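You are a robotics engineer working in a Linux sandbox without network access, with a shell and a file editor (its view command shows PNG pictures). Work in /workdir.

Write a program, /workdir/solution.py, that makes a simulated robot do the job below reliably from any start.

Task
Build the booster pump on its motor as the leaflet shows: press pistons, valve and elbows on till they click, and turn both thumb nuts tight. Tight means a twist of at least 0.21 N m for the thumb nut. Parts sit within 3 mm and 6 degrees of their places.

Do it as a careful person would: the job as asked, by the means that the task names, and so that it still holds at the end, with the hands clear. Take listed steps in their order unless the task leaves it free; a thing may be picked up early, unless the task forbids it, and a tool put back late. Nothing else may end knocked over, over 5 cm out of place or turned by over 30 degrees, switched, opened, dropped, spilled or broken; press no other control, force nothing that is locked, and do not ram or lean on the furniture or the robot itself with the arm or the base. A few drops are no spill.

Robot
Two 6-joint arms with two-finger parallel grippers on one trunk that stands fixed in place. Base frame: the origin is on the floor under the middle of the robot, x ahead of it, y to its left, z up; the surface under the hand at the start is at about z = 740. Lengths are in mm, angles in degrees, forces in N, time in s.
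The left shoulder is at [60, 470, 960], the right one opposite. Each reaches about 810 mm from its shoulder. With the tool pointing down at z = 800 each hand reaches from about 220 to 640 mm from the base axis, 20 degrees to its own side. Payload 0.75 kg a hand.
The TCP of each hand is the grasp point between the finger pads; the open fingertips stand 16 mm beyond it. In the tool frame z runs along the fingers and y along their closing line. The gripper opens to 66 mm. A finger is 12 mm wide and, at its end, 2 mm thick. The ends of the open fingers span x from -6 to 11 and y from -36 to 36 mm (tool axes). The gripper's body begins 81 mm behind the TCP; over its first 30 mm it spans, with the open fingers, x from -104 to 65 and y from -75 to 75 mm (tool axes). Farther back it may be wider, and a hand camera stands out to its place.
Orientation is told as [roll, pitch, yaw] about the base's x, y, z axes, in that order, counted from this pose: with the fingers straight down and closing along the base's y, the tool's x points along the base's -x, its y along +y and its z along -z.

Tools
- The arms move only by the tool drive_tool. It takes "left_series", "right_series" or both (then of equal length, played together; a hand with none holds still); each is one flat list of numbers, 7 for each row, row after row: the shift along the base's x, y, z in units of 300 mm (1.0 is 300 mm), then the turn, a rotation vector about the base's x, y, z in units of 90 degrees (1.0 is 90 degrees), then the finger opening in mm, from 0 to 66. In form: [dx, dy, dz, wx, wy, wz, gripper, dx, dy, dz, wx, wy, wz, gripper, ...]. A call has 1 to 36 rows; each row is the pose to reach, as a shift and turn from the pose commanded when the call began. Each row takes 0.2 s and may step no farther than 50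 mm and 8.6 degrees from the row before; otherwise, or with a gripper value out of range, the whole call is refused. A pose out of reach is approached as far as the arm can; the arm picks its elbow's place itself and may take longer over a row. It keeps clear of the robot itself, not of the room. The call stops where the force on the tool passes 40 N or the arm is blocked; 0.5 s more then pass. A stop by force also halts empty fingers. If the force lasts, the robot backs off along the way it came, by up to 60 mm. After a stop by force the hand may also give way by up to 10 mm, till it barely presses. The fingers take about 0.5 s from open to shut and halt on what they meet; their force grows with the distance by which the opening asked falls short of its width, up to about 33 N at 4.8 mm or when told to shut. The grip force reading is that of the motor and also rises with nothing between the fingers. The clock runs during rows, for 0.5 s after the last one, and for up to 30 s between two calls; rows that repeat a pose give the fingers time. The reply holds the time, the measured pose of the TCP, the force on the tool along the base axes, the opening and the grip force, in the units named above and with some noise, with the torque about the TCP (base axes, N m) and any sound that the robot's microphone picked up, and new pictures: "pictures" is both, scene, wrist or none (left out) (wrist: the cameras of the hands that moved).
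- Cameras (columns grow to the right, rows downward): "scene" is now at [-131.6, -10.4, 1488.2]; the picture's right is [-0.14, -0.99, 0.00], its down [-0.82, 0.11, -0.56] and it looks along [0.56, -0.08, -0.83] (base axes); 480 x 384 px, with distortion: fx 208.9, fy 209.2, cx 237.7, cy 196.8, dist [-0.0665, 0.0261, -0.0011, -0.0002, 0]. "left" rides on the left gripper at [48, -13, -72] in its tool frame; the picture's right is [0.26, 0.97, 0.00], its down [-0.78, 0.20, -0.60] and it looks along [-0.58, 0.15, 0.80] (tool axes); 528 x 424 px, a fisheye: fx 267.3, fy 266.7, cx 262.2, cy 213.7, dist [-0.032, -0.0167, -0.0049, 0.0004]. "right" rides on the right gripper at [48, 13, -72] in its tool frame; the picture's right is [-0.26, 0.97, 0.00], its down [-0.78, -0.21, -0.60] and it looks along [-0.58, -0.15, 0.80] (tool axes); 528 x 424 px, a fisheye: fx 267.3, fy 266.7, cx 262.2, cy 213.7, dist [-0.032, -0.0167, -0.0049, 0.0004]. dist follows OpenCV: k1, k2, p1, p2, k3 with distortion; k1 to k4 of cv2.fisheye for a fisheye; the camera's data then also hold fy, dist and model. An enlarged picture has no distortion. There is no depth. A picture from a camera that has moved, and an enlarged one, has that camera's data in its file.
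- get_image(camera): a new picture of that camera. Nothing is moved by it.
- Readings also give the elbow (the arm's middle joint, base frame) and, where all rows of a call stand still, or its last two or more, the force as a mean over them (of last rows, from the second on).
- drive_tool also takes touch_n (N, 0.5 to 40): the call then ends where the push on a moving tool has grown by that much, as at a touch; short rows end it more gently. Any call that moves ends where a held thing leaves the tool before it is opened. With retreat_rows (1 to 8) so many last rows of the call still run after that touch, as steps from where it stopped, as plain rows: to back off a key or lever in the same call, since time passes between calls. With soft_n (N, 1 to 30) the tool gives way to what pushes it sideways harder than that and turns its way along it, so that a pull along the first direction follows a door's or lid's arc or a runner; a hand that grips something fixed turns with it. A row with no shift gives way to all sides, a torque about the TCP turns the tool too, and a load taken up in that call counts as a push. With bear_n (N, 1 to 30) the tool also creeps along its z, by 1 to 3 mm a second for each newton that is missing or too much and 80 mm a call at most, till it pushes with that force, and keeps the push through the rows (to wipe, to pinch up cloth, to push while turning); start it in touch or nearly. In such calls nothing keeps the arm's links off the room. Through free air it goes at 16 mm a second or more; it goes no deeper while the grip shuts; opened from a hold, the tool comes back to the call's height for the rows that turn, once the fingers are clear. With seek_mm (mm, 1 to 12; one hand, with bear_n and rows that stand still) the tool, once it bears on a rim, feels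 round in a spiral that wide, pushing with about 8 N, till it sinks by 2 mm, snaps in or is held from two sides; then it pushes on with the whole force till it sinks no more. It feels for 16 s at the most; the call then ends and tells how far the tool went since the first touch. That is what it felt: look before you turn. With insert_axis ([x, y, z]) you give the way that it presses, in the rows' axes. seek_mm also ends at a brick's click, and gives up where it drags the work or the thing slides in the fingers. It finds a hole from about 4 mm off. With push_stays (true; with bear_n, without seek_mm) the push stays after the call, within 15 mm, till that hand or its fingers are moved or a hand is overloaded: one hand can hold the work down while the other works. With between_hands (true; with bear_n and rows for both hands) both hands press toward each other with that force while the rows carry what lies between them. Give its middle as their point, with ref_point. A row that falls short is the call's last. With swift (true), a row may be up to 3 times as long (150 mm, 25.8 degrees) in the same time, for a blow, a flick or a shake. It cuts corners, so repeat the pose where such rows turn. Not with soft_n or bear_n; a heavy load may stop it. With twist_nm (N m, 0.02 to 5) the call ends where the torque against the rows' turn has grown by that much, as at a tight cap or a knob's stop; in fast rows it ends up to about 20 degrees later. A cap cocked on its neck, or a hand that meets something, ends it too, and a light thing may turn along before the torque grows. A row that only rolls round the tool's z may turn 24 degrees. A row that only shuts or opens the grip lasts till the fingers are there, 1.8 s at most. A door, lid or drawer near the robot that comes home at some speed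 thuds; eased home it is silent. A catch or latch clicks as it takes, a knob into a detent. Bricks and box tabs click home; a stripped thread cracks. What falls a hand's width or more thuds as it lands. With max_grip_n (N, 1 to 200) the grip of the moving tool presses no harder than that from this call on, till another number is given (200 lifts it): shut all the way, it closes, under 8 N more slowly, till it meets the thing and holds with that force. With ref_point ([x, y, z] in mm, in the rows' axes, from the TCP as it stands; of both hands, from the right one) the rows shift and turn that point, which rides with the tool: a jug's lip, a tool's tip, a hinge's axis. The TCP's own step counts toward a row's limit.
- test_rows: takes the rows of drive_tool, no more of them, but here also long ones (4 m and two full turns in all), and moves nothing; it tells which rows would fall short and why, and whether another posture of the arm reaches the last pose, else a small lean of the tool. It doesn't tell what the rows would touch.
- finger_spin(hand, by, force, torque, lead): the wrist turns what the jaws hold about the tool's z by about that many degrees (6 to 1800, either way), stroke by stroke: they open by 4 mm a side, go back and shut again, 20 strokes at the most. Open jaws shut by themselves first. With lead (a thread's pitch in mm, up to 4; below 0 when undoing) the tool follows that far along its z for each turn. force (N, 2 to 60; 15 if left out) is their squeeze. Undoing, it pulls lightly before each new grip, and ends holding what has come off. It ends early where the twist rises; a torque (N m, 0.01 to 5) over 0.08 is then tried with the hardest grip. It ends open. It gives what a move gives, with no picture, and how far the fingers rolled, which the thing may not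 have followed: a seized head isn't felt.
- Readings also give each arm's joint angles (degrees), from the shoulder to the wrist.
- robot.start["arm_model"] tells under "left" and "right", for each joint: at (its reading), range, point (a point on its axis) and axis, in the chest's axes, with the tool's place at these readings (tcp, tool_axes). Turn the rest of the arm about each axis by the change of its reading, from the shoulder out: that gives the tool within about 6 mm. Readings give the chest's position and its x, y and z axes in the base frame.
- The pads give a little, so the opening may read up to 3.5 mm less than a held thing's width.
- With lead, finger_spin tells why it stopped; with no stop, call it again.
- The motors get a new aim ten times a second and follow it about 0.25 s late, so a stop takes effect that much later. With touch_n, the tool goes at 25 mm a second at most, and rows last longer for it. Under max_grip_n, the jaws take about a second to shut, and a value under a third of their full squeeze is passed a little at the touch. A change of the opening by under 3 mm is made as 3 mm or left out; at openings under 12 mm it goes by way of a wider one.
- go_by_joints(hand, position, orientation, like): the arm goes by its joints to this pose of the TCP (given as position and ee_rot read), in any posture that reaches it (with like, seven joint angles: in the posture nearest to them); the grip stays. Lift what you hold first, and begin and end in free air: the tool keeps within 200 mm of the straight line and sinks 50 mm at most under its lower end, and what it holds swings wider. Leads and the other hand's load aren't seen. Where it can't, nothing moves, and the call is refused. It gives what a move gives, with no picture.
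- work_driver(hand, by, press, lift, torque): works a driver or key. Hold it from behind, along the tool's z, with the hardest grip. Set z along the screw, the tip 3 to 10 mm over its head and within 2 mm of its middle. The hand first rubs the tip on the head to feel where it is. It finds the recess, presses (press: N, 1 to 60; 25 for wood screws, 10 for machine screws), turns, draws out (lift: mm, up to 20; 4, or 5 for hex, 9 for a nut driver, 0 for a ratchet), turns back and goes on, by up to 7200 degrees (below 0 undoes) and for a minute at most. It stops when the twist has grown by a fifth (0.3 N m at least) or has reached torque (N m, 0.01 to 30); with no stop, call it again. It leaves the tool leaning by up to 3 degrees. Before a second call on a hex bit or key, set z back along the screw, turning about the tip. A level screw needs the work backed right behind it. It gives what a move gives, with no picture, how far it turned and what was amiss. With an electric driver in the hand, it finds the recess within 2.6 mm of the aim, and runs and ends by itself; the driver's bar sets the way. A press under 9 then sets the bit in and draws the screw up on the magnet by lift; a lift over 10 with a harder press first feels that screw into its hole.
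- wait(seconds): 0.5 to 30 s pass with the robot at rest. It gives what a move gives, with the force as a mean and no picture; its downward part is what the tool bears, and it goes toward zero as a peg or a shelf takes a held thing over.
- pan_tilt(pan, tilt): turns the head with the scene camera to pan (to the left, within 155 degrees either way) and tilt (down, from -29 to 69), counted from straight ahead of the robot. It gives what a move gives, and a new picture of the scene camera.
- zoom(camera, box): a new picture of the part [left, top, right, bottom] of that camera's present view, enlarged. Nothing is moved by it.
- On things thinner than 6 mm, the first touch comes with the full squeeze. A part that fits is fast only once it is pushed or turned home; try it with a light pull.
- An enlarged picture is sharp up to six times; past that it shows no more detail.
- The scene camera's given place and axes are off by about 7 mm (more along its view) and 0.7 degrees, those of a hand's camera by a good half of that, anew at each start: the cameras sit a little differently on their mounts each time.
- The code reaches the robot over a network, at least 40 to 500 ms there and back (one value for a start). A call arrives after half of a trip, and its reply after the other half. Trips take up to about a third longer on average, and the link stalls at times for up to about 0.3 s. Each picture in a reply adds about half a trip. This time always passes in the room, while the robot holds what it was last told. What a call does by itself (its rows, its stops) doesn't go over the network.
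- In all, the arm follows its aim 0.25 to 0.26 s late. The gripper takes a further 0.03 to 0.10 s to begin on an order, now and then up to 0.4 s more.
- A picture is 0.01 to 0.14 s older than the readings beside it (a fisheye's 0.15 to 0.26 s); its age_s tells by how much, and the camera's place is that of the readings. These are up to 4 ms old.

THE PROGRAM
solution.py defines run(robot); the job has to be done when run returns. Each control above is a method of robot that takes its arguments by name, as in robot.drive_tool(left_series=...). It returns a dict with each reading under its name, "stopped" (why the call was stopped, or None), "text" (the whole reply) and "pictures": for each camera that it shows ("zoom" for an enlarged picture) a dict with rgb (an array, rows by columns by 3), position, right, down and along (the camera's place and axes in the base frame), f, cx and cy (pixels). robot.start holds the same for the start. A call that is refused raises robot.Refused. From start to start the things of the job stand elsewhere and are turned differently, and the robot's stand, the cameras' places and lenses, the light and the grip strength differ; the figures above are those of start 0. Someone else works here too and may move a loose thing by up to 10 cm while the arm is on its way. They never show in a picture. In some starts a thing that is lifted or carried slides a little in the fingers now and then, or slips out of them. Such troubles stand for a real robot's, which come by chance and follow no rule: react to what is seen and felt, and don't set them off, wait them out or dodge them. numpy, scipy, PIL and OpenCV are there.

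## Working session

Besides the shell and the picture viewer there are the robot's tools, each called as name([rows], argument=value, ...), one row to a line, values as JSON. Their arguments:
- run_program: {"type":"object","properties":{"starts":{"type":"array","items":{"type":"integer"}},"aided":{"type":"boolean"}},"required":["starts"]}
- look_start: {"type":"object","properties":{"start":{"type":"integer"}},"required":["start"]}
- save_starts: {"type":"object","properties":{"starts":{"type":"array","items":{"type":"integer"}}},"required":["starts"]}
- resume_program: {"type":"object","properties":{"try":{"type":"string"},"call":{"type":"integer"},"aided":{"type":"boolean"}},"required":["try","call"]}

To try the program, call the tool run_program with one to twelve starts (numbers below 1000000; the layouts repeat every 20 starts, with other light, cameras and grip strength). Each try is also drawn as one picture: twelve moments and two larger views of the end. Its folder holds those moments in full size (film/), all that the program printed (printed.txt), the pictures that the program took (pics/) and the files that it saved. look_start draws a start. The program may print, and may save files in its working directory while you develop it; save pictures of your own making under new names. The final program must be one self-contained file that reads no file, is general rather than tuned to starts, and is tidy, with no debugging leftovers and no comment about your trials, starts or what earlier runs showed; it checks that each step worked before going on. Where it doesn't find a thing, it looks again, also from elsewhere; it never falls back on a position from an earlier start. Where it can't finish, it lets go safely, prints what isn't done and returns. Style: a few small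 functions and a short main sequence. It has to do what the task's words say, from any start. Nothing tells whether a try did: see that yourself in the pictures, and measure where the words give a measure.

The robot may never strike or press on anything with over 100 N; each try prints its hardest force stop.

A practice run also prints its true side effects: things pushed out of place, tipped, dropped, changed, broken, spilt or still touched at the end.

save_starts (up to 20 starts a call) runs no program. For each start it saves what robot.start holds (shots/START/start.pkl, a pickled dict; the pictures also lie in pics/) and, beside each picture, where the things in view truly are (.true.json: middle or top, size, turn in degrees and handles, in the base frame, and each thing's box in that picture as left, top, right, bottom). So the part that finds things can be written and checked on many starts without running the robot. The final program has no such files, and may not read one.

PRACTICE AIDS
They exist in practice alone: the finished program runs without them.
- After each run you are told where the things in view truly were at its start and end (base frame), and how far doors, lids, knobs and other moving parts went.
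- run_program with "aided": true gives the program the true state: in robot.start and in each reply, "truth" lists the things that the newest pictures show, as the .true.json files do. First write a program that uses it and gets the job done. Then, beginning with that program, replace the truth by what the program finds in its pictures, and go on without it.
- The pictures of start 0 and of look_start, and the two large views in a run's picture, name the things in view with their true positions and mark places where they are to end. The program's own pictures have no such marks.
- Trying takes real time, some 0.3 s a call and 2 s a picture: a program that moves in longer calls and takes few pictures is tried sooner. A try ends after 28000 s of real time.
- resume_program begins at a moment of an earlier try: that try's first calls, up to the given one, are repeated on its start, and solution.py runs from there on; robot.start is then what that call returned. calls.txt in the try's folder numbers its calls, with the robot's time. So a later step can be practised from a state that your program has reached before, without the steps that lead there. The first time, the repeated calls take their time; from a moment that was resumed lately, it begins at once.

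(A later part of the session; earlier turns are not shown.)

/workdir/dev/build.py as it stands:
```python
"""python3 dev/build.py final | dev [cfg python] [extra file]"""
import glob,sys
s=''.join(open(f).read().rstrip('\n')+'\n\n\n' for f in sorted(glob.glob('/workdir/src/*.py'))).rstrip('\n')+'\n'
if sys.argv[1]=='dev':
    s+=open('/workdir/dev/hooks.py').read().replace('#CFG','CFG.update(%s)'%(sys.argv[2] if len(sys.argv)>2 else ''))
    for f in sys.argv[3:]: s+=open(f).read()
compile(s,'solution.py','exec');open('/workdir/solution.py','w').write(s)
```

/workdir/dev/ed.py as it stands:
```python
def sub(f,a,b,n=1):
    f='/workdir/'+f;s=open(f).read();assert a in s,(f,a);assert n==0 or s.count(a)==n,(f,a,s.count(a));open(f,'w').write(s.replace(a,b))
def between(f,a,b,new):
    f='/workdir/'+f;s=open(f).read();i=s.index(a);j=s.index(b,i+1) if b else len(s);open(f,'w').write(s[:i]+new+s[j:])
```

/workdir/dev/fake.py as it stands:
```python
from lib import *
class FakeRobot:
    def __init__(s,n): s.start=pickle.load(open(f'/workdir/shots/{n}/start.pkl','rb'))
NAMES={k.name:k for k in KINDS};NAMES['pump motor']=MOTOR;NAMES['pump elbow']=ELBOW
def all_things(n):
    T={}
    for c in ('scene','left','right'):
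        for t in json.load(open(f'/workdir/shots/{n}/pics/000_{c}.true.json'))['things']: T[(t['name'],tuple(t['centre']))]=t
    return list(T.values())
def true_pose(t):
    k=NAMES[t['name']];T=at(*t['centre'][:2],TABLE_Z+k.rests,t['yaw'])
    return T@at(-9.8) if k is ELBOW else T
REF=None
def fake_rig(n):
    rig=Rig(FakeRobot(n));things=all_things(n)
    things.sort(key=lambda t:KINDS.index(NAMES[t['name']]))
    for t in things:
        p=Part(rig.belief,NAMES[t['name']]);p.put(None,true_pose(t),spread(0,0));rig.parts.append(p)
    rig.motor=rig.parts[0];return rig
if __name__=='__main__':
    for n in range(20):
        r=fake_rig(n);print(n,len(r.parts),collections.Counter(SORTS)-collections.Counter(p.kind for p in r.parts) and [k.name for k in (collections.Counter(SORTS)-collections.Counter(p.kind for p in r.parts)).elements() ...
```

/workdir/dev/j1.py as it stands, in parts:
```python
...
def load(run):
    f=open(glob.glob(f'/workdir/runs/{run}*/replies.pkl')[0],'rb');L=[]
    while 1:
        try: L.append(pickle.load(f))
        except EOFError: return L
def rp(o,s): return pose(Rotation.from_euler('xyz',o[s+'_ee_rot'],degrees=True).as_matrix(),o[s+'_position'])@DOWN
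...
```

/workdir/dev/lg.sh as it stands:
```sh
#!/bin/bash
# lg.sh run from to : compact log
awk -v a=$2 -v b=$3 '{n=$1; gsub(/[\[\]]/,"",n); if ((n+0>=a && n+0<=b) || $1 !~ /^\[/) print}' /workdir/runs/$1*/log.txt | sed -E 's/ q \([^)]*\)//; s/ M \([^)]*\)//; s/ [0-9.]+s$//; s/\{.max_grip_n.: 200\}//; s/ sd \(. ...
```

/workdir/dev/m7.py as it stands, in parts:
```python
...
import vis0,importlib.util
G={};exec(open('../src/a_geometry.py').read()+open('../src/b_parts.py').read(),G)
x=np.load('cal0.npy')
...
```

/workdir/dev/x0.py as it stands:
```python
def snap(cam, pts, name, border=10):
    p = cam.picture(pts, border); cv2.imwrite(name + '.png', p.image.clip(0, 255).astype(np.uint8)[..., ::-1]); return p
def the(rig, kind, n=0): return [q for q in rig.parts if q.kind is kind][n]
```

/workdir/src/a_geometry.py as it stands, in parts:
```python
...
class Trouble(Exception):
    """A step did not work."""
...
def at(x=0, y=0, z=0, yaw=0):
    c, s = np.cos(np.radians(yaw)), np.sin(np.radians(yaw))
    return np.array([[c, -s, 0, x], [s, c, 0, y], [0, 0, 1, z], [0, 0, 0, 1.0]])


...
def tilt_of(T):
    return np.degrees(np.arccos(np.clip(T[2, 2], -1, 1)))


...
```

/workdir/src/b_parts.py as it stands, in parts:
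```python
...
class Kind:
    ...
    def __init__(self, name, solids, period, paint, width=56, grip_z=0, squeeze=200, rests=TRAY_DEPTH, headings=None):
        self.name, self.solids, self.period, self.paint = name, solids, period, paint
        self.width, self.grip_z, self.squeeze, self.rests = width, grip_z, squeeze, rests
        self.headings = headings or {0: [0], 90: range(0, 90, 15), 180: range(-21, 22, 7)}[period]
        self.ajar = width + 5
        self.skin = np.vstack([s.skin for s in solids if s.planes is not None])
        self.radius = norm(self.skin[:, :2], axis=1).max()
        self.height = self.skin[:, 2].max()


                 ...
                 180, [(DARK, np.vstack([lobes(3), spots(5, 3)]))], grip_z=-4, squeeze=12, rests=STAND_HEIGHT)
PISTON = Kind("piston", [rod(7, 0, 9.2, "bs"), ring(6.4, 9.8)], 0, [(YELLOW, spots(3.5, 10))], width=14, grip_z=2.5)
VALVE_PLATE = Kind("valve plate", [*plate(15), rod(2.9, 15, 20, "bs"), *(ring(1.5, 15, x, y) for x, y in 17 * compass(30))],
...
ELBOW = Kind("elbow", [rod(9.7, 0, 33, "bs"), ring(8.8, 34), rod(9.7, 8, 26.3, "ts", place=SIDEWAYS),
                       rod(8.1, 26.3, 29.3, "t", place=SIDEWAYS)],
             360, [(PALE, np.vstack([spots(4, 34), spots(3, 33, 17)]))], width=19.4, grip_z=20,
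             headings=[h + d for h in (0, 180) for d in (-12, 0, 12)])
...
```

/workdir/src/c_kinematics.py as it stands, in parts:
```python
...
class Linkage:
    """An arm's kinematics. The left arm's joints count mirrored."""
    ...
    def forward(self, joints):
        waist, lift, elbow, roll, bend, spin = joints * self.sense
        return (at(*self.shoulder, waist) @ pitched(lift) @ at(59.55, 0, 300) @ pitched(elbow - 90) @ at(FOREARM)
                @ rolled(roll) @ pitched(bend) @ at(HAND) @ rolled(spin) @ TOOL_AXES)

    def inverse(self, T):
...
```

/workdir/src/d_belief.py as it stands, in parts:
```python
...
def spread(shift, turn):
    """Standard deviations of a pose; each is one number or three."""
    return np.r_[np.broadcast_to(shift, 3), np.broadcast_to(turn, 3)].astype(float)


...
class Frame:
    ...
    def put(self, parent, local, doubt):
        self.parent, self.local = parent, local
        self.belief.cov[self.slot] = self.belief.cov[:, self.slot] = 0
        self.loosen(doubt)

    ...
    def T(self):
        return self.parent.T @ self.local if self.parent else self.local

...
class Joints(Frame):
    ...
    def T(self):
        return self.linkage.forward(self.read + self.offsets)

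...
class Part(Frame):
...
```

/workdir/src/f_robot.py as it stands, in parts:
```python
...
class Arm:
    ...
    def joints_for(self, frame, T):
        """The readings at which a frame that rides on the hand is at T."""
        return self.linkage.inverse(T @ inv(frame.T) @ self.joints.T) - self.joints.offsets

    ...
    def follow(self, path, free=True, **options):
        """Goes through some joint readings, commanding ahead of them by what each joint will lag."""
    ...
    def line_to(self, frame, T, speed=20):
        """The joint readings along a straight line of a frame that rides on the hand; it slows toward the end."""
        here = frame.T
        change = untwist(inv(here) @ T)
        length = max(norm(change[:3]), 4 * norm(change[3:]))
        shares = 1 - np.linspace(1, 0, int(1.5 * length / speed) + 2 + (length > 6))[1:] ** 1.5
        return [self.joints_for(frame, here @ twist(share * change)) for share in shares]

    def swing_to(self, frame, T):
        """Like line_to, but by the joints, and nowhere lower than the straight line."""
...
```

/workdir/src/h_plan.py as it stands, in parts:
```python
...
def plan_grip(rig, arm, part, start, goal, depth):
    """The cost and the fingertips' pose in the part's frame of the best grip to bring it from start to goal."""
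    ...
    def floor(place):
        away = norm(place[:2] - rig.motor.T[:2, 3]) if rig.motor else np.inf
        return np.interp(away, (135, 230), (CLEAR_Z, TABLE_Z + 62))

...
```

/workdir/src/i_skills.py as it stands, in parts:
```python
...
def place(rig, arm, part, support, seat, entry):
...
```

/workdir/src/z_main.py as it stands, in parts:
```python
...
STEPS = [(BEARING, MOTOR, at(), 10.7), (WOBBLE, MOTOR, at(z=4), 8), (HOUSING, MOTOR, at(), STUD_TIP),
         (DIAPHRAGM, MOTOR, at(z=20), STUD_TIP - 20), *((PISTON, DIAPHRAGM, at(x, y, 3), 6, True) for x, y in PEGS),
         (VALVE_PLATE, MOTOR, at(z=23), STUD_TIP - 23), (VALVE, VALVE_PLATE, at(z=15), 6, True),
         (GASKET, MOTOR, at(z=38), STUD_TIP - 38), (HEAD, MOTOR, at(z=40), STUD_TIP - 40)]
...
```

```bash
cd /workdir/dev; python3 - <<'E'
from ed import *
sub('dev/fake.py','''    rig.motor=rig.parts[0]''','''    e=rig.parts[-1];p=Part(rig.belief,ELBOW);p.put(None,e.T@at(58,30),spread(0,0));rig.parts.append(p)
    rig.motor=rig.parts[0]''')
sub('src/b_parts.py','width=14, grip_z=2.5)','width=14, grip_z=4)')
sub('src/b_parts.py','self.ajar = width + 5','self.ajar = width + 3.5')
E
cat > p1.py <<'E'
from fake import *
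for n in map(int,sys.argv[1:] or range(20)):
    rig=fake_rig(n);s=f'{n:2}'
    if n==0: print(rig.parts[-1].T@[9.8,0,0,1])
    for kind,on,seat,*m in STEPS:
        part=next(p for p in rig.parts if p.kind is kind and p.parent is None);sup=next(p for p in rig.parts if p.kind is on)
        c,g,a=min([(*plan_grip(rig,a,part,part.T,sup.T@seat,kind.grip_z),a) for a in rig.arms],key=lambda e:e[0])
        s+=f' {kind.name[:4]}:'+('   -    ' if g is None else f'{a.side[0]}{c:4.1f}/{180-tilt_of(g):2.0f}')
        part.put(sup,seat,spread(0,0))
    print(s)
E
time python3 p1.py
```

```text
[ 442.01 -349.92  744.      1.  ]
 0 cam :r 4.8/35 wobb:r 3.5/15 driv:l 3.0/10 diap:l 4.1/10 pist:r 2.4/10 pist:r 4.5/30 pist:r 3.4/15 pist:r 8.9/20 valv:l 2.0/10 outl:r 2.1/10 head:l 4.0/10 pump:r 5.0/20
 1 cam :r 4.7/35 wobb:r 4.8/25 driv:l 2.9/10 diap:l 4.2/10 pist:r 3.9/25 pist:r 2.6/15 pist:r 5.4/30 pist:r 5.3/20 valv:l 2.0/10 outl:r 2.5/15 head:l 4.0/10 pump:r11.2/40
 2 cam :r 1.2/ 5 wobb:r 1.3/ 5 driv:l 6.0/40 diap:l 9.2/35 pist:r 1.8/ 0 pist:r 2.3/ 5 pist:r 1.6/ 5 pist:r 4.8/10 valv:l10.2/40 outl:r 1.5/ 5 head:l 7.8/35 pump:r 1.7/ 5
 3 cam :r 4.8/35 wobb:r 4.7/30 driv:l 3.2/10 diap:l 4.3/15 pist:r 3.4/25 pist:r 5.7/40 pist:r 5.0/25 pist:r12.6/30 valv:l 2.4/15 outl:r 3.1/25 head:l 4.2/15 pump:r10.5/40
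 4 cam :r 2.1/15 wobb:r 2.0/15 driv:l 4.9/35 diap:l 7.1/35 pist:r 2.1/15 pist:r 2.9/20 pist:r 2.8/20 pist:r 4.8/15 valv:l 5.5/35 outl:r 1.7/15 head:l 6.7/35 pump:r 2.7/20
 5 cam :r 5.1/35 wobb:r 3.8/30 driv:l 6.1/35 diap:l 8.1/35 pist:r 4.1/30 pist:r 5.1/40 pist:r 5.0/35 pist:r 7.1/30 valv:l 6.5/35 outl:r 3.9/30 head:l 7.6/35 pump:r 4.4/30
 6 cam :r 4.4/35 wobb:r 6.7/35 driv:l 4.9/35 diap:l 7.3/35 pist:r 2.3/20 pist:r 4.1/30 pist:r 4.6/20 pist:r 9.5/25 valv:l 6.0/35 outl:r 2.2/20 head:l 6.3/35 pump:   -    
 7 cam :r 3.8/25 wobb:r 2.8/25 driv:l 4.3/25 diap:l 6.0/25 pist:r 3.8/25 pist:r 5.0/35 pist:r 4.1/25 pist:r 9.7/25 valv:l 4.3/25 outl:r 3.2/25 head:l 5.6/25 pump:r 3.6/25
 8 cam :r 1.2/ 0 wobb:r 1.3/ 0 driv:l 4.4/30 diap:l 6.5/25 pist:r 1.9/ 5 pist:r 2.4/ 5 pist:r 1.9/ 0 pist:r 5.4/20 valv:l 5.0/30 outl:r 1.5/ 0 head:l 6.0/25 pump:r 1.7/ 0
 9 cam :r 1.5/10 wobb:r 1.4/10 driv:l 6.6/40 diap:l 8.4/35 pist:r 2.2/15 pist:r 3.4/15 pist:r 2.6/10 pist:r 5.3/10 valv:l 6.8/35 outl:r 1.7/10 head:l 8.3/35 pump:r 1.8/10
10 cam :r 1.8/10 wobb:r 1.5/10 driv:   -     diap:l 8.4/30 pist:r 2.5/15 pist:r 3.0/15 pist:r 2.8/10 pist:r 5.3/10 valv:   -     outl:r 2.0/10 head:l12.5/40 pump:r 2.2/10
11 cam :r 1.0/ 0 wobb:r 1.2/ 0 driv:l 8.1/40 diap:l 6.3/10 pist:r 1.8/ 0 pist:r 1.7/ 0 pist:r 1.7/ 0 pist:r 5.2/15 valv:l 3.7/15 outl:r 1.5/ 0 head:l 4.9/15 pump:r 1.6/ 0
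12 cam :r 2.4/20 wobb:r 1.8/20 driv:   -     diap:   -     pist:r 2.7/15 pist:r 6.2/15 pist:r 2.7/20 pist:r 5.3/25 valv:   -     outl:r 2.2/20 head:   -     pump:r 2.4/20
13 cam :r 1.3/ 5 wobb:r 1.3/ 5 driv:l 5.6/40 diap:l 8.1/40 pist:r 1.8/ 0 pist:r 2.3/ 5 pist:r 1.6/ 5 pist:r 5.0/10 valv:l 7.5/40 outl:r 1.5/ 5 head:l 7.3/35 pump:r 1.8/ 5
14 cam :r 4.7/35 wobb:r 3.7/20 driv:l 3.0/15 diap:l 4.2/15 pist:r 2.5/15 pist:r 4.3/30 pist:r 5.2/20 pist:r 9.0/20 valv:l 2.5/15 outl:r 2.3/15 head:l 4.2/15 pump:r 4.5/25
15 cam :r 4.2/30 wobb:r 2.7/30 driv:   -     diap:   -     pist:r 3.7/30 pist:r 5.3/30 pist:r 3.7/25 pist:r 7.8/40 valv:   -     outl:r 3.5/30 head:   -     pump:r 3.5/30
16 cam :r 4.5/25 wobb:r 3.2/25 driv:l 5.4/35 diap:l 7.6/35 pist:r 3.8/25 pist:r 4.0/25 pist:r 4.3/30 pist:r 5.6/25 valv:l 5.8/35 outl:r 3.3/25 head:l 7.3/35 pump:r 3.8/25
17 cam :r 1.5/10 wobb:r 1.7/10 driv:   -     diap:r 7.8/40 pist:r 1.9/10 pist:r 2.2/ 5 pist:r 2.6/15 pist:r 4.9/15 valv:   -     outl:r 1.6/10 head:   -     pump:r 2.2/10
18 cam :r 1.1/ 0 wobb:r 1.2/ 0 driv:   -     diap:l 8.1/35 pist:r 1.8/ 0 pist:r 1.8/ 0 pist:r 1.9/ 0 pist:r 5.4/15 valv:l11.7/45 outl:r 1.5/ 0 head:l11.0/45 pump:r 1.6/ 0
19 cam :r 1.8/10 wobb:r 1.8/10 driv:   -     diap:   -     pist:r 1.9/10 pist:r 4.1/30 pist:r 2.0/ 5 pist:r 5.5/10 valv:   -     outl:r 1.6/10 head:   -     pump:r 2.5/15
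real	1m28.907s
user	1m28.:00s
sys	0m0.056s
```

```bash
cd /workdir
grep "checkpoint" runs/015_start0/log.txt; python3 dev/build.py dev "stop=12,resume=('015_start0',7)" dev/x0.py; tail -1 runs/015_start0/calls.txt
```

```text
[326] ==== checkpoint 6 real 379s
[372] ==== checkpoint 7 real 461s
372 567.2 s zoom
```

resume_program(try="015_start0", call=372)

```text
start 0: the program ran to its end; ended at 600 s after 20 calls; force stops 0; side effects: bp piston1 is still touched; picture: runs/016_start0/film.png
truly, at the start (base frame, mm): pump motor middle [400.0, 9.0, 832.0], turned -31.0 degrees; cam bearing middle [345.0, -252.0, 750.0], turned 2.0 degrees; wobble plate middle [484.0, -285.0, 752.0], turned 2.0 degrees; drive housing middle [312.0, 335.0, 754.0], turned 1.0 degrees; diaphragm middle [314.0, 231.0, 756.0], turned 1.0 degrees; valve plate middle [438.0, 337.0, 754.0], turned 1.0 degrees; head gasket middle [440.0, 233.0, 753.0], turned 1.0 degrees; pump head middle [452.0, -212.0, 762.0], turned 2.0 degrees; piston middle [293.0, -202.0, 749.0], turned -88.0 degrees; piston middle [295.0, -254.0, 749.0], turned -88.0 degrees; piston middle [297.0, -306.0, 749.0], turned -88.0 degrees; piston middle [299.0, -358.0, 749.0], turned -88.0 degrees; outlet valve middle [343.0, -200.0, 750.0], turned -88.0 degrees; thumb nut middle [347.0, -304.0, 751.0], turned 92.0 degrees; pump elbow middle [410.0, -293.0, 761.0], turned -88.0 degrees; thumb nut middle [349.0, -356.0, 751.0], turned 92.0 degrees
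truly, at the end (base frame, mm): pump motor middle [400.0, 9.0, 832.0], turned -31.0 degrees; drive housing middle [401.0, 10.0, 862.0], turned -31.0 degrees; diaphragm middle [401.0, 10.0, 876.0], turned -31.0 degrees; valve plate middle [438.0, 337.0, 754.0], turned 1.0 degrees; head gasket middle [440.0, 233.0, 753.0], turned 1.0 degrees; pump head middle [452.0, -212.0, 762.0], turned 2.0 degrees; piston middle [405.0, -5.0, 880.0], turned -178.0 degrees; piston middle [388.0, -86.0, 947.0], turned -111.0 degrees; piston middle [386.0, 6.0, 880.0], turned -109.0 degrees; piston middle [397.0, 25.0, 880.0], turned 71.0 degrees; outlet valve middle [343.0, -200.0, 750.0], turned -88.0 degrees; thumb nut middle [347.0, -304.0, 751.0], turned 92.0 degrees; pump elbow middle [410.0, -293.0, 761.0], turned -88.0 degrees; thumb nut middle [349.0, -356.0, 751.0], turned 92.0 degrees; pump elbow middle [442.0, -350.0, 761.0], turned -88.0 degrees; pump fittings tray middle [394.0, -277.0, 748.0], turned -88.0 degrees
EXC Trouble('the right arm was stopped')
```

```bash
cd /workdir; grep "==== \|STOP\|TEXT\|KEY\|BAD\|plan" runs/016_start0/log.txt | cut -c1-130; tail -22 runs/016_start0/log.txt | cut -c1-150
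```

```text
[372] ==== checkpoint 7 real 84s
[372] ==== step 7 piston
[372] plan left piston inf 
[372] plan right piston 9.2 lean 30
[392] KEY right hand out of reach, approached as far as the arm can row 17 (row 17: joint 5 at its end (1 is at the shoulder); sho
    LOG('==== step', i, STEPS[i][0].name); do_step(rig, *STEPS[i])
[392] R t600 n24 piston to (418.2 18.4 944.9) err (-25.9 -104.1 -10.4) rot (-3.7 -4.0 7.9) F (1.0 1.8 -0.2) M (-0.08 0.03 -0.06) g 12.9 q (59 61 17 -3
[392] Traceback (most recent call last):
  File "solution.py", line 1270, in run
    LOG('==== step', i, STEPS[i][0].name); do_step(rig, *STEPS[i])
                                           ~~~~~~~^^^^^^^^^^^^^^^^
  File "solution.py", line 1161, in do_step
    fit_part(rig, kind, next(p for p in rig.parts if p.kind is on), *more)
    ~~~~~~~~^^^^^^^^^^^^^^^^^^^^^^^^^^^^^^^^^^^^^^^^^^^^^^^^^^^^^^^^^^^^^^
  File "solution.py", line 1129, in fit_part
    goal, rest = place(rig, arm, part, support, seat, entry)
                 ~~~~~^^^^^^^^^^^^^^^^^^^^^^^^^^^^^^^^^^^^^^
  File "solution.py", line 1202, in f
    r = orig(*a, **k)
  File "solution.py", line 1085, in place
    travel(rig, arm, part, goal(entry + 22))
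    ~~~~~~^^^^^^^^^^^^^^^^^^^^^^^^^^^^^^^^^^
  File "solution.py", line 1202, in f
    r = orig(*a, **k)
  File "solution.py", line 1018, in travel
    raise Trouble(f"the {arm.side} arm was stopped")
<run_path>.Trouble: the right arm was stopped
```

```bash
cd /workdir/dev; python3 - <<'E'
from ed import *
between('src/f_robot.py','    def swing_to','    def settle','''    def swing_to(self, frame, T, floor):
        """Like line_to, but by the joints. The shoulder keeps the frame over the height that floor gives for each place."""
        start, goal, here = self.joints.read, self.joints_for(frame, T), frame.T
        on_hand, path = (inv(self.joints.T) @ here)[:, 3], []
        count = int(max(norm((T - here)[:3, 3]) / 22, abs(goal - start).max() / 5)) + 3
        for share in (1 - np.cos(np.linspace(0, np.pi, count + 1)[1:])) / 2:
            joints = start + share * (goal - start)
            there = (self.linkage.forward(joints + self.joints.offsets) @ on_hand)[:3]
            lowest = max(floor(there), min(here[2, 3], T[2, 3]))
            joints[1] -= np.degrees(max(lowest - there[2], 0) / norm((there - self.linkage.shoulder)[:2]))
            path.append(joints)
        return path

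    def move(self, path):
        if not self.follow(path):
            raise Trouble(f"the {self.side} arm was stopped")

    def go(self, frame, T):
        self.move(self.line_to(frame, T))

''')
between('src/h_plan.py','    start, over = frame.T, at','    if over[2, 3] > T','''    over = at(z=max(floor(T[:3, 3]) - T[2, 3], 0)) @ T
    arm.move(arm.swing_to(frame, over, floor))
''')
E
cd ..; python3 dev/build.py dev "stop=12,resume=('015_start0',7)" dev/x0.py
```

```text
(no output)
```

resume_program(try="015_start0", call=372)

```text
start 0: the program ran to its end; ended at 749 s after 135 calls; force stops 0; side effects: bp valve is still touched; picture: runs/017_start0/film.png
truly, at the start (base frame, mm): pump motor middle [400.0, 9.0, 832.0], turned -31.0 degrees; cam bearing middle [345.0, -252.0, 750.0], turned 2.0 degrees; wobble plate middle [484.0, -285.0, 752.0], turned 2.0 degrees; drive housing middle [312.0, 335.0, 754.0], turned 1.0 degrees; diaphragm middle [314.0, 231.0, 756.0], turned 1.0 degrees; valve plate middle [438.0, 337.0, 754.0], turned 1.0 degrees; head gasket middle [440.0, 233.0, 753.0], turned 1.0 degrees; pump head middle [452.0, -212.0, 762.0], turned 2.0 degrees; piston middle [293.0, -202.0, 749.0], turned -88.0 degrees; piston middle [295.0, -254.0, 749.0], turned -88.0 degrees; piston middle [297.0, -306.0, 749.0], turned -88.0 degrees; piston middle [299.0, -358.0, 749.0], turned -88.0 degrees; outlet valve middle [343.0, -200.0, 750.0], turned -88.0 degrees; thumb nut middle [347.0, -304.0, 751.0], turned 92.0 degrees; pump elbow middle [410.0, -293.0, 761.0], turned -88.0 degrees; thumb nut middle [349.0, -356.0, 751.0], turned 92.0 degrees
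truly, at the end (base frame, mm): pump motor middle [400.0, 9.0, 832.0], turned -31.0 degrees; drive housing middle [401.0, 9.0, 862.0], turned -31.0 degrees; diaphragm middle [400.0, 9.0, 876.0], turned -31.0 degrees; valve plate middle [401.0, 9.0, 885.0], turned -32.0 degrees; head gasket middle [440.0, 233.0, 753.0], turned 1.0 degrees; pump head middle [452.0, -212.0, 762.0], turned 2.0 degrees; piston middle [404.0, -6.0, 880.0], turned -178.0 degrees; piston middle [415.0, 13.0, 880.0], turned 22.0 degrees; piston middle [385.0, 5.0, 880.0], turned -109.0 degrees; piston middle [396.0, 24.0, 880.0], turned 71.0 degrees; outlet valve middle [343.0, -201.0, 750.0], turned -88.0 degrees; thumb nut middle [347.0, -304.0, 751.0], turned 92.0 degrees; pump elbow middle [410.0, -293.0, 761.0], turned -88.0 degrees; thumb nut middle [349.0, -356.0, 751.0], turned 92.0 degrees; pump elbow middle [442.0, -350.0, 761.0], turned -88.0 degrees; pump fittings tray middle [394.0, -277.0, 748.0], turned -88.0 degrees
EXC Trouble('the outlet valve is not between the fingers')
```

```bash
cd /workdir; grep "==== \|STOP\|TEXT\|KEY\|BAD\|plan" runs/017_start0/log.txt | cut -c1-130; tail -12 runs/017_start0/log.txt | cut -c1-150
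```

```text
[372] ==== checkpoint 7 real 0s
[372] ==== step 7 piston
[372] plan left piston inf 
[372] plan right piston 9.2 lean 30
[398]   fit p397 right motor         BAD sh 0.00 me 0.00 n 0 d (0.0 0.0 -0.0 0.0 -0.0 0.0) sd (0.3 0.5 0.4 0.2 0.2 0.2) 0.0s
[408]   fit p407 right motor         BAD sh 0.00 me 0.00 n 0 d (0.0 0.0 0.0 -0.0 0.0 0.0) sd (0.3 0.5 0.4 0.2 0.2 0.2) 0.0s
[423] KEY heard snap
[427] ==== checkpoint 8 real 101s
[427] ==== step 8 valve plate
[427] plan left valve plate 2.0 lean 10
[427] plan right valve plate inf 
[482] ==== checkpoint 9 real 196s
[482] ==== step 9 outlet valve
[482] plan left outlet valve inf 
[482] plan right outlet valve 2.1 lean 15
    LOG('==== step', i, STEPS[i][0].name); do_step(rig, *STEPS[i])
  File "solution.py", line 1159, in do_step
    fit_part(rig, kind, next(p for p in rig.parts if p.kind is on), *more)
    ~~~~~~~~^^^^^^^^^^^^^^^^^^^^^^^^^^^^^^^^^^^^^^^^^^^^^^^^^^^^^^^^^^^^^^
  File "solution.py", line 1126, in fit_part
    pick(rig, arm, part, grip)
    ~~~~^^^^^^^^^^^^^^^^^^^^^^
  File "solution.py", line 1200, in f
    r = orig(*a, **k)
  File "solution.py", line 1060, in pick
    raise Trouble(f"the {kind.name} is not between the fingers")
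<run_path>.Trouble: the outlet valve is not between the fingers
```

```bash
cd /workdir; dev/lg.sh 017 410 427 | grep -v "^[ <T]"; dev/lg.sh 017 477 510 | grep -v "^[ <T]"; ls runs/017_start0/fit*| tail -8
```

```text
[410] R t621 piston to (418.5 18.5 882.4) err (-0.3 -0.6 -0.6) rot (-0.2 0.3 -0.1) F (-0.2 -0.2 0.6) g 12.9 
[411] R t622 piston to (418.5 18.5 882.4) err (0.3 -0.4 -1.0) rot (-0.2 -0.0 -0.0) F (2.1 1.7 -1.5) g 12.9 
[412] R t624 piston to (418.5 18.5 882.4) err (-0.3 -0.1 -0.6) rot (-0.1 0.1 -0.1) F (2.3 3.4 -1.7) g 12.9 
[413] R t625 piston to (418.5 18.5 880.4) err (0.2 0.7 2.0) rot (0.2 0.0 -0.0) F (-0.2 0.4 2.3) g 12.9 
[414] R t626 piston to (418.5 18.5 878.4) err (-0.1 0.4 2.5) rot (0.1 0.0 0.1) F (-0.2 0.2 1.8) g 12.9 
[415] R t627 piston to (418.5 18.5 876.4) err (0.7 0.8 3.4) rot (0.3 -0.2 0.0) F (1.5 0.8 2.7) g 12.9 
[416] R t628 piston to (418.5 18.5 874.4) err (0.2 -0.3 2.5) rot (0.3 -0.1 -0.1) F (0.2 -0.2 1.4) g 12.9 
[417] R t629 piston to (418.5 18.5 872.9) err (0.8 0.8 3.1) rot (0.3 -0.1 -0.0) F (-4.1 -5.0 2.3) g 12.9 
[417] -- press
[418] R t630 tips (420.8 21.0 882.5) F (0.2 -1.1 6.2) g 12.9 
[419] R t631 tips (420.3 20.7 882.5) F (4.2 4.4 11.2) g 12.9 
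[420] R t632 tips (420.1 20.3 882.5) F (0.3 1.5 9.5) g 12.9 
[421] R t633 tips (420.4 20.1 882.5) F (2.3 4.0 14.8) g 12.9 
[422] R t634 tips (420.4 20.0 882.5) F (3.9 5.4 19.7) g 12.9 
[423] KEY heard snap
[423] R t635 tips (420.1 19.7 881.7) F (2.1 3.8 21.7) g 12.9 
[424] R t637 tips (419.6 20.1 881.8) F (-0.2 1.2 -2.8) g 12.9 
[424] -- release
[425] R t638 tips (419.7 20.5 882.1) F (2.4 3.8 0.1) g 17.9 
[426] R t640 Fingers to (419.7 20.5 912.1) err (0.9 -0.0 -2.0) rot (-0.0 0.1 0.1) F (1.0 1.1 -2.3) g 17.9 
[427]   fit p427 right diaphragm     ok  sh 1.00 me 0.98 n 18 d (-0.9 -0.2 -0.8 -0.0 0.1 -0.0)
[427]   fit p427 right piston        ok  sh 0.90 me 0.88 n 70 d (0.5 0.3 0.6 0.1 0.0 -0.0)
[427] ==== checkpoint 8 real
[427]       motor (403.6 14.9 851.0 0.0 -0.1 -30.8)
[427]       drive housing (0.2 0.4 0.3 -0.1 -0.0 -0.0)
[427]       wobble plate (-0.0 -0.0 4.0 -0.0 0.0 90.0)
[427]       piston (-10.4 -10.8 22.6 0.5 -0.6 10.3)
[427]       piston (-10.5 10.6 23.0 1.3 0.9 -169.7)
[427]       piston (11.9 -10.6 22.9 -0.1 0.0 -59.7)
[427]       piston (11.4 11.7 23.0 0.0 0.1 140.3)
[427]       diaphragm (0.5 0.1 19.9 -0.0 0.0 0.3)
[427]       cam bearing (-0.1 -0.1 0.4 0.1 -0.6 170.0)
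[427] ==== step 8 valve plate
[427] plan left valve plate 2.0 lean 10
[427] plan right valve plate inf 

[477] L t707 valve plate to (403.5 14.9 874.0) err (0.1 -0.8 2.1) rot (-0.4 -0.3 0.1) F (0.7 0.8 0.6) g 55.1 
[478] L t708 valve plate to (403.5 14.9 873.0) err (0.2 -0.6 2.7) rot (-0.4 -0.3 -0.3) F (-1.3 2.2 0.6) g 55.1 
[479] L t709 tips (404.7 13.8 879.3) F (2.5 -4.0 3.8) g 55.1 
[479] -- release
[480] L t711 tips (404.2 14.8 878.4) F (3.8 -5.6 0.1) g 60.0 
[481] L t712 Fingers to (404.2 14.8 908.4) err (-0.7 -0.1 0.6) rot (-0.2 0.1 0.2) F (0.9 -0.7 -2.4) g 60.0 
[482]   fit p482 left  motor         ok  sh 0.86 me 0.86 n 300 d (-0.3 -0.2 -0.1 0.0 0.0 -0.0)
[482]   fit p482 left  valve plate   ok  sh 0.96 me 0.93 n 277 d (0.5 -0.4 0.8 -0.0 -0.1 -0.5)
[482] ==== checkpoint 9 real
[482]       motor (403.6 14.9 851.0 0.0 -0.1 -30.8)
[482]       drive housing (0.2 0.4 0.3 -0.1 -0.0 -0.0)
[482]       wobble plate (-0.0 0.0 4.0 -0.0 0.0 90.0)
[482]       valve plate (0.9 -0.1 23.2 0.1 0.0 179.5)
[482]       piston (-10.4 -10.8 22.6 0.5 -0.6 10.3)
[482]       piston (-10.5 10.6 23.0 1.3 0.9 -169.7)
[482]       piston (11.9 -10.6 22.9 -0.1 0.0 -59.7)
[482]       piston (11.4 11.7 23.0 0.0 0.1 140.3)
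[482]       diaphragm (0.5 0.1 19.9 -0.0 0.0 0.3)
[482]       cam bearing (-0.1 -0.1 0.4 0.1 -0.6 170.0)
[482] ==== step 9 outlet valve
[482] plan left outlet valve inf 
[482] plan right outlet valve 2.1 lean 15
[483] L t716 Fingers to (403.8 14.9 944.9) err (0.7 -0.6 2.8) rot (-0.5 -0.5 -0.0) F (0.1 0.6 -1.3) g 60.0 
[484] L t720 Fingers to (287.8 147.3 1024.6) err (-1.2 0.5 6.1) rot (0.0 0.3 -0.8) F (2.7 -2.4 1.6) g 60.0 
[484] -- pick
[485] R t724 Fingers to (347.1 -194.9 821.2) err (-4.3 -5.5 -2.3) rot (0.7 0.8 -0.7) F (-0.3 0.6 1.0) g 20.9 
[486] R t725 Fingers to (347.1 -194.9 805.0) err (-2.2 -0.1 -0.9) rot (0.1 0.6 0.2) F (-1.2 -2.3 1.0) g 20.9 
[487]   fit p487 right outlet valve  ok  sh 0.61 me 0.61 n 97 d (0.4 -0.4 -0.1 -0.0 -0.1 0.0)
[488] R t727 Fingers to (347.3 -195.0 768.5) err (-1.0 1.0 0.8) rot (0.1 -0.2 0.4) F (0.3 0.3 2.1) g 20.9 
[489]   fit p489 right outlet valve  ok  sh 0.61 me 0.61 n 93 d (0.6 0.1 0.1 0.0 -0.0 0.0)
[489]   fit p489 right Fingers       ok  sh 0.97 me 0.97 n 120 d (0.0 0.1 -0.1 -0.0 0.0 -0.0)
[490] R t729 Fingers to (347.4 -195.0 761.5) err (-1.5 -0.2 -1.0) rot (-0.4 0.2 0.0) F (-1.2 -2.2 1.5) g 20.9 
[491] R t730 Fingers to (347.4 -195.0 761.5) err (3.3 2.0 3.7) rot (0.6 -0.7 0.0) F (2.4 2.3 -2.3) g 20.9 
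[492] R t732 Fingers to (347.4 -195.0 761.5) err (-1.7 -0.2 -0.4) rot (-0.2 0.0 -0.1) F (0.9 0.7 1.1) g 20.9 
[493] R t732 Fingers to (347.4 -195.0 761.5) err (-1.0 -1.8 -1.8) rot (-0.3 0.5 0.2) F (-1.8 -0.6 1.4) g 20.9 
[494] R t734 Fingers to (347.4 -195.0 761.5) err (3.1 0.9 2.4) rot (0.5 -0.6 -0.3) F (0.8 0.8 -1.0) g 20.9 
[495] R t735 Fingers to (347.4 -195.0 761.5) err (1.2 0.7 0.4) rot (0.1 -0.2 0.0) F (-1.8 -1.1 0.8) g 20.9 
[496] R t736 Fingers to (347.4 -195.0 761.5) err (-1.1 -0.3 -0.7) rot (-0.1 0.2 -0.2) F (1.3 0.5 0.3) g 20.9 
[497] R t737 Fingers to (347.4 -195.0 761.5) err (-1.5 -0.3 0.6) rot (-0.0 0.2 0.0) F (0.5 0.0 -2.7) g 20.9 
[498] R t738 Fingers to (347.4 -195.0 752.2) err (-0.0 -0.7 -1.3) rot (-0.0 0.1 -0.3) F (-1.4 -1.7 1.5) g 20.9 
[499] R t739 Fingers to (347.4 -195.0 749.2) err (-1.1 0.7 -0.6) rot (0.1 0.2 0.1) F (-3.0 -0.9 2.2) g 20.9 
[500] R t740 Fingers to (347.4 -195.0 749.2) err (0.9 0.7 0.1) rot (0.0 -0.1 -0.1) F (0.2 0.5 -2.7) g 20.9 
[501] R t742 Fingers to (347.4 -195.0 749.2) err (1.6 0.9 1.5) rot (0.3 -0.3 -0.1) F (1.2 2.6 -2.4) g 20.9 
[502] R t743 Fingers to (347.4 -195.0 749.2) err (-1.3 -0.7 -0.8) rot (-0.2 0.2 0.2) F (0.6 0.1 1.3) g 20.9 
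[503] R t744 Fingers to (347.4 -195.0 749.2) err (1.3 0.8 -0.2) rot (0.1 -0.3 -0.2) F (0.1 -0.1 -1.4) g 20.9 
[504] R t745 Fingers to (347.4 -195.0 749.2) err (0.4 0.8 0.5) rot (0.0 0.0 0.0) F (1.2 1.0 -2.1) g 20.9 
[505] R t746 Fingers to (347.4 -195.0 749.2) err (1.4 -0.3 0.7) rot (0.0 0.0 0.0) F (1.0 0.8 -1.6) g 20.9 
[506] R t747 Fingers to (347.4 -195.0 749.2) err (0.6 0.3 0.5) rot (0.0 0.0 -0.1) F (1.8 1.0 -1.7) g 20.9 
[507] R t749 tips (347.7 -195.1 750.1) F (1.2 1.9 -0.1) g 5.3 
[507] Traceback (most recent call last):

runs/017_start0/fit_0433.jpg
runs/017_start0/fit_0449.jpg
runs/017_start0/fit_0450.jpg
runs/017_start0/fit_0459.jpg
runs/017_start0/fit_0460.jpg
runs/017_start0/fit_0482.jpg
runs/017_start0/fit_0487.jpg
runs/017_start0/fit_0489.jpg
```

```bash
cd /workdir/dev; cat > j2.py <<'E'
from j1 import *
L=load('014');lk=Linkage([60,-470,960])
I=pickle.load(open('/workdir/runs/014_start0/id.pkl','rb'))
L=L[-len(I):]
for (n,kw,o),r in list(zip(L,I))[:62]:
    ja=np.delete(o['right_joint angles'],2);q=lk.inverse(rp(o,'right'))
    T=lk.forward(ja);R=rp(o,'right');C=lk.forward(r[1])
    print(f'{r[0]:8}','q-ja',' '.join(f'{x*100:4.0f}' for x in q-ja),'| cmd-ja',' '.join(f'{x*100:4.0f}' for x in r[1]-ja),'| pos cmd-read',' '.join(f'{x:4.1f}' for x in (C-R)[:3,3]))
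E
python3 j2.py
```

```text
pre      q-ja   -0    4   -4    5    5    0 | cmd-ja   31  -72  -27  -88  -22   93 | pos cmd-read  1.0  1.6  9.5
still    q-ja    1    2   -2    5    4    2 | cmd-ja   31  -72  -27  -88  -22   93 | pos cmd-read  1.1  1.6  9.5
still    q-ja    1   -5   12    3  -13    4 | cmd-ja   31  -72  -27  -88  -22   93 | pos cmd-read  1.1  1.6  9.5
still    q-ja    1   -8    7    3  -15    4 | cmd-ja   31  -72  -37  -88  -22   93 | pos cmd-read  1.2  1.7  9.5
still    q-ja    1   -8    7    3  -15    4 | cmd-ja   31  -72  -37  -88  -22   93 | pos cmd-read  1.2  1.7  9.5
still    q-ja    1   -8    6    3   -3    4 | cmd-ja   31  -72  -37  -88  -12   93 | pos cmd-read  1.2  1.7  9.4
still    q-ja    1  -11   11    3   -5    5 | cmd-ja   31  -72  -37  -88  -12   93 | pos cmd-read  1.3  1.8  9.4
diag.1   q-ja    4    0   -1   -5   -2    9 | cmd-ja   41  -72  -37  -78  -22   83 | pos cmd-read  0.2  2.6  9.8
diag.1   q-ja    3   -2   -1   -5   -8    9 | cmd-ja   31  -82  -57  -68  -12   63 | pos cmd-read  0.9  2.4 11.6
diag.1   q-ja   -6   -6   10   -1   -3   -1 | cmd-ja   11  -92  -57  -58   -2   43 | pos cmd-read  1.7  2.1 12.7
diag.1   q-ja    0    2   -9  -10   -2   17 | cmd-ja   21  -92  -87  -58   28   53 | pos cmd-read  0.9  2.0 13.9
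diag.1   q-ja   -3   -1   -8    3    8    9 | cmd-ja   31 -102  -77  -48   28   63 | pos cmd-read -0.1  2.7 14.2
diag.1   q-ja    1   -4    1   -7   -5    7 | cmd-ja   21 -102  -77  -38   18   43 | pos cmd-read  0.6  2.5 14.3
diag.1   q-ja    2   -5   -7    3    6   -0 | cmd-ja   31 -112  -67  -98    8   53 | pos cmd-read  1.7  1.7 14.5
diag.1   q-ja    3   -4    4    1   -6    2 | cmd-ja   41 -112  -57  -88   -2   63 | pos cmd-read  0.7  2.4 14.6
diag.1   q-ja   -6   -4   -3   -3    2    4 | cmd-ja   21 -122  -47  -78  -12   63 | pos cmd-read  1.1  1.9 14.6
diag.1   q-ja   -4   -5   10    2  -12    5 | cmd-ja   31 -102  -57  -88   -2   73 | pos cmd-read  0.9  2.3 13.8
diag.1   q-ja   -4   -9   13    2  -12    6 | cmd-ja   41 -112  -47  -78  -12   83 | pos cmd-read -0.1  3.1 14.1
diag.1   q-ja   -3   -6    5    6   -6    3 | cmd-ja   31 -122  -37  -68  -22   73 | pos cmd-read  0.4  2.4 14.3
diag.1   q-ja    1   -2   -2   -8    6    6 | cmd-ja   41 -102  -77  -78   18   83 | pos cmd-read  0.1  3.1 14.5
diag.1   q-ja    2  -11    9   -6   -6    5 | cmd-ja   31 -112  -67  -68    8   73 | pos cmd-read  0.7  2.6 14.7
diag.1   q-ja    4   -8   11  -13  -11   17 | cmd-ja   41 -112  -67  -68   18   83 | pos cmd-read -0.3  2.8 14.9
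diag.1   q-ja   -4   -7    3   -5   -5    4 | cmd-ja   31 -122  -57  -58    8   73 | pos cmd-read -0.3  2.6 15.0
diag.1x4 q-ja    0    4   -8   -3   -1   12 | cmd-ja   41 -112  -67  -98   -2   73 | pos cmd-read  0.6  2.5 15.3
diag.1x4 q-ja    4   -5   10   -2  -10    6 | cmd-ja   51 -122  -47  -88  -12   83 | pos cmd-read -0.2  3.0 15.3
diag.1x4 q-ja    1   -6   -4    1    4    5 | cmd-ja   51 -112  -57  -88   -2   83 | pos cmd-read -0.4  3.1 14.0
diag.1x4 q-ja    1   -3    7   -8   -8    9 | cmd-ja   41 -112  -47  -78  -12   73 | pos cmd-read -0.1  2.8 14.2
diag.1x4 q-ja    6    2   -7   -9   -1   11 | cmd-ja   41 -102  -87  -78   28   63 | pos cmd-read  0.3  2.4 15.0
diag.1x4 q-ja    5    2    2   -3   -1    6 | cmd-ja   51 -102  -77  -68   28   63 | pos cmd-read -0.7  3.1 15.0
diag.1x4 q-ja    0   -1    5   -1   -1   -1 | cmd-ja   21 -102  -77  -58   18   43 | pos cmd-read  1.2  2.2 15.0
diag.1x4 q-ja   -1    1   -5    2    6    5 | cmd-ja   31  -82  -97  -48   38   53 | pos cmd-read  0.1  3.0 13.7
diag.1x4 q-ja   -3  -11   13    4  -10   12 | cmd-ja   21  -92  -87  -38   28   53 | pos cmd-read  0.6  2.7 14.0
diag.1x4 q-ja   -1   -5   -1  -11    1    5 | cmd-ja   31  -92  -87  -98   28   53 | pos cmd-read  1.0  2.2 13.8
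back.15  q-ja   -7   -7   -2    6    1    2 | cmd-ja   16  -77 -102 -113   43   58 | pos cmd-read  2.7  1.2 12.9
back.15  q-ja    4  -10    4    3   -0    4 | cmd-ja   21  -62  -97 -128   18   53 | pos cmd-read  3.8  1.4 11.5
back.15  q-ja   -1   -1   -1   -7    3    9 | cmd-ja    6  -37 -112  -93   33   38 | pos cmd-read  3.6  1.6 10.5
back.15  q-ja   -0   -1    1    5    9    5 | cmd-ja   21  -22 -117 -108   48   53 | pos cmd-read  3.2  2.0  9.4
back.15  q-ja   -1   -3    8   -1  -15    9 | cmd-ja   26   -7 -132 -123   53   58 | pos cmd-read  3.0  2.0  8.8
back.15  q-ja    6    1   -9   -4    3   10 | cmd-ja   21    8 -137 -108   28   43 | pos cmd-read  4.0  2.5  7.4
back.15  q-ja   -1   -6   13   -4  -12    9 | cmd-ja   26   23 -132 -113   33   58 | pos cmd-read  3.2  3.2  6.2
back.15  q-ja    6   -2    3    3   -5   13 | cmd-ja   31   38 -137 -108   38   63 | pos cmd-read  3.3  2.9  4.9
back.15  q-ja   -0  -11    3   -2  -13   -1 | cmd-ja   16   43 -142 -103   43   48 | pos cmd-read  3.7  2.3  3.6
back.15  q-ja   -7  -10    8   -3  -10   -5 | cmd-ja   21   58 -147 -118   58   53 | pos cmd-read  3.2  2.8  2.8
back.15  q-ja    1   -6    6   -2    0   -0 | cmd-ja   26   53 -132 -113   33   58 | pos cmd-read  3.5  3.1  3.0
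back.15  q-ja   -7   -3   -2    6   -5    9 | cmd-ja   21   58 -137 -108   38   73 | pos cmd-read  3.2  2.8  2.5
back.15  q-ja    3    1   -4    1    4   10 | cmd-ja   26   63 -132 -123   43   68 | pos cmd-read  3.7  2.2  2.0
back.15  q-ja    1  -11    6   -4  -10    1 | cmd-ja   11   68 -147  -98   48   53 | pos cmd-read  4.2  2.2  1.7
back.15  q-ja    1   -8    4    4   -2    3 | cmd-ja   26   73 -152 -103   63   58 | pos cmd-read  3.3  2.8  1.6
back.15  q-ja   -2    0   -3    4    7    8 | cmd-ja   21   68 -137 -118   38   63 | pos cmd-read  4.0  2.6  1.9
back.4   q-ja   -6   -9    9    1   -6   -3 | cmd-ja   21   68 -167 -118   78   53 | pos cmd-read  3.6  2.8  3.1
back.4   q-ja   -4    2    1    1    4    2 | cmd-ja   11   48 -117  -98   38   53 | pos cmd-read  3.6  1.9  3.0
back.4   q-ja    1   -0    3   -1   -8    3 | cmd-ja   21   78 -147 -108   58   63 | pos cmd-read  3.6  2.2  1.5
back.4   q-ja   -1   -9    3    8    8    3 | cmd-ja   21   88 -167 -108   78   73 | pos cmd-read  4.1  2.6  1.0
back.4   q-ja   -2   -3   -4   -4   -3   12 | cmd-ja   31   78 -157 -108   58   83 | pos cmd-read  2.8  3.2  1.5
back.4   q-ja   -5   -3   -2    2    1    6 | cmd-ja   31   68 -157 -118   68   83 | pos cmd-read  2.9  3.0  2.6
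back.4   q-ja    3   -4    5   -3    0   11 | cmd-ja   41   78 -157 -138   68   93 | pos cmd-read  3.4  3.0  2.1
back.4   q-ja    5   -8   19   -3  -10    9 | cmd-ja   21   68 -147 -108   58   73 | pos cmd-read  4.3  2.1  2.6
back.4   q-ja    3    1   -3    9    9   -2 | cmd-ja   11   68 -147  -88   58   53 | pos cmd-read  4.5  1.6  2.3
back.4   q-ja   -1    4  -10   -1    2    5 | cmd-ja   41   68 -157 -128   58   93 | pos cmd-read  2.8  3.2  2.9
j11      q-ja   -2   -0    8   -2   -1   11 | cmd-ja   41   33 -137 -108   48   93 | pos cmd-read  2.3  3.8  5.8
j11      q-ja   -1   -0    6   -3   -9    2 | cmd-ja   41   -2 -137 -108   38   83 | pos cmd-read  2.4  3.7  9.1
j11      q-ja   -0   -5   14    6  -10   -2 | cmd-ja   41  -37 -107  -98    8   73 | pos cmd-read  2.4  3.8 10.9
```

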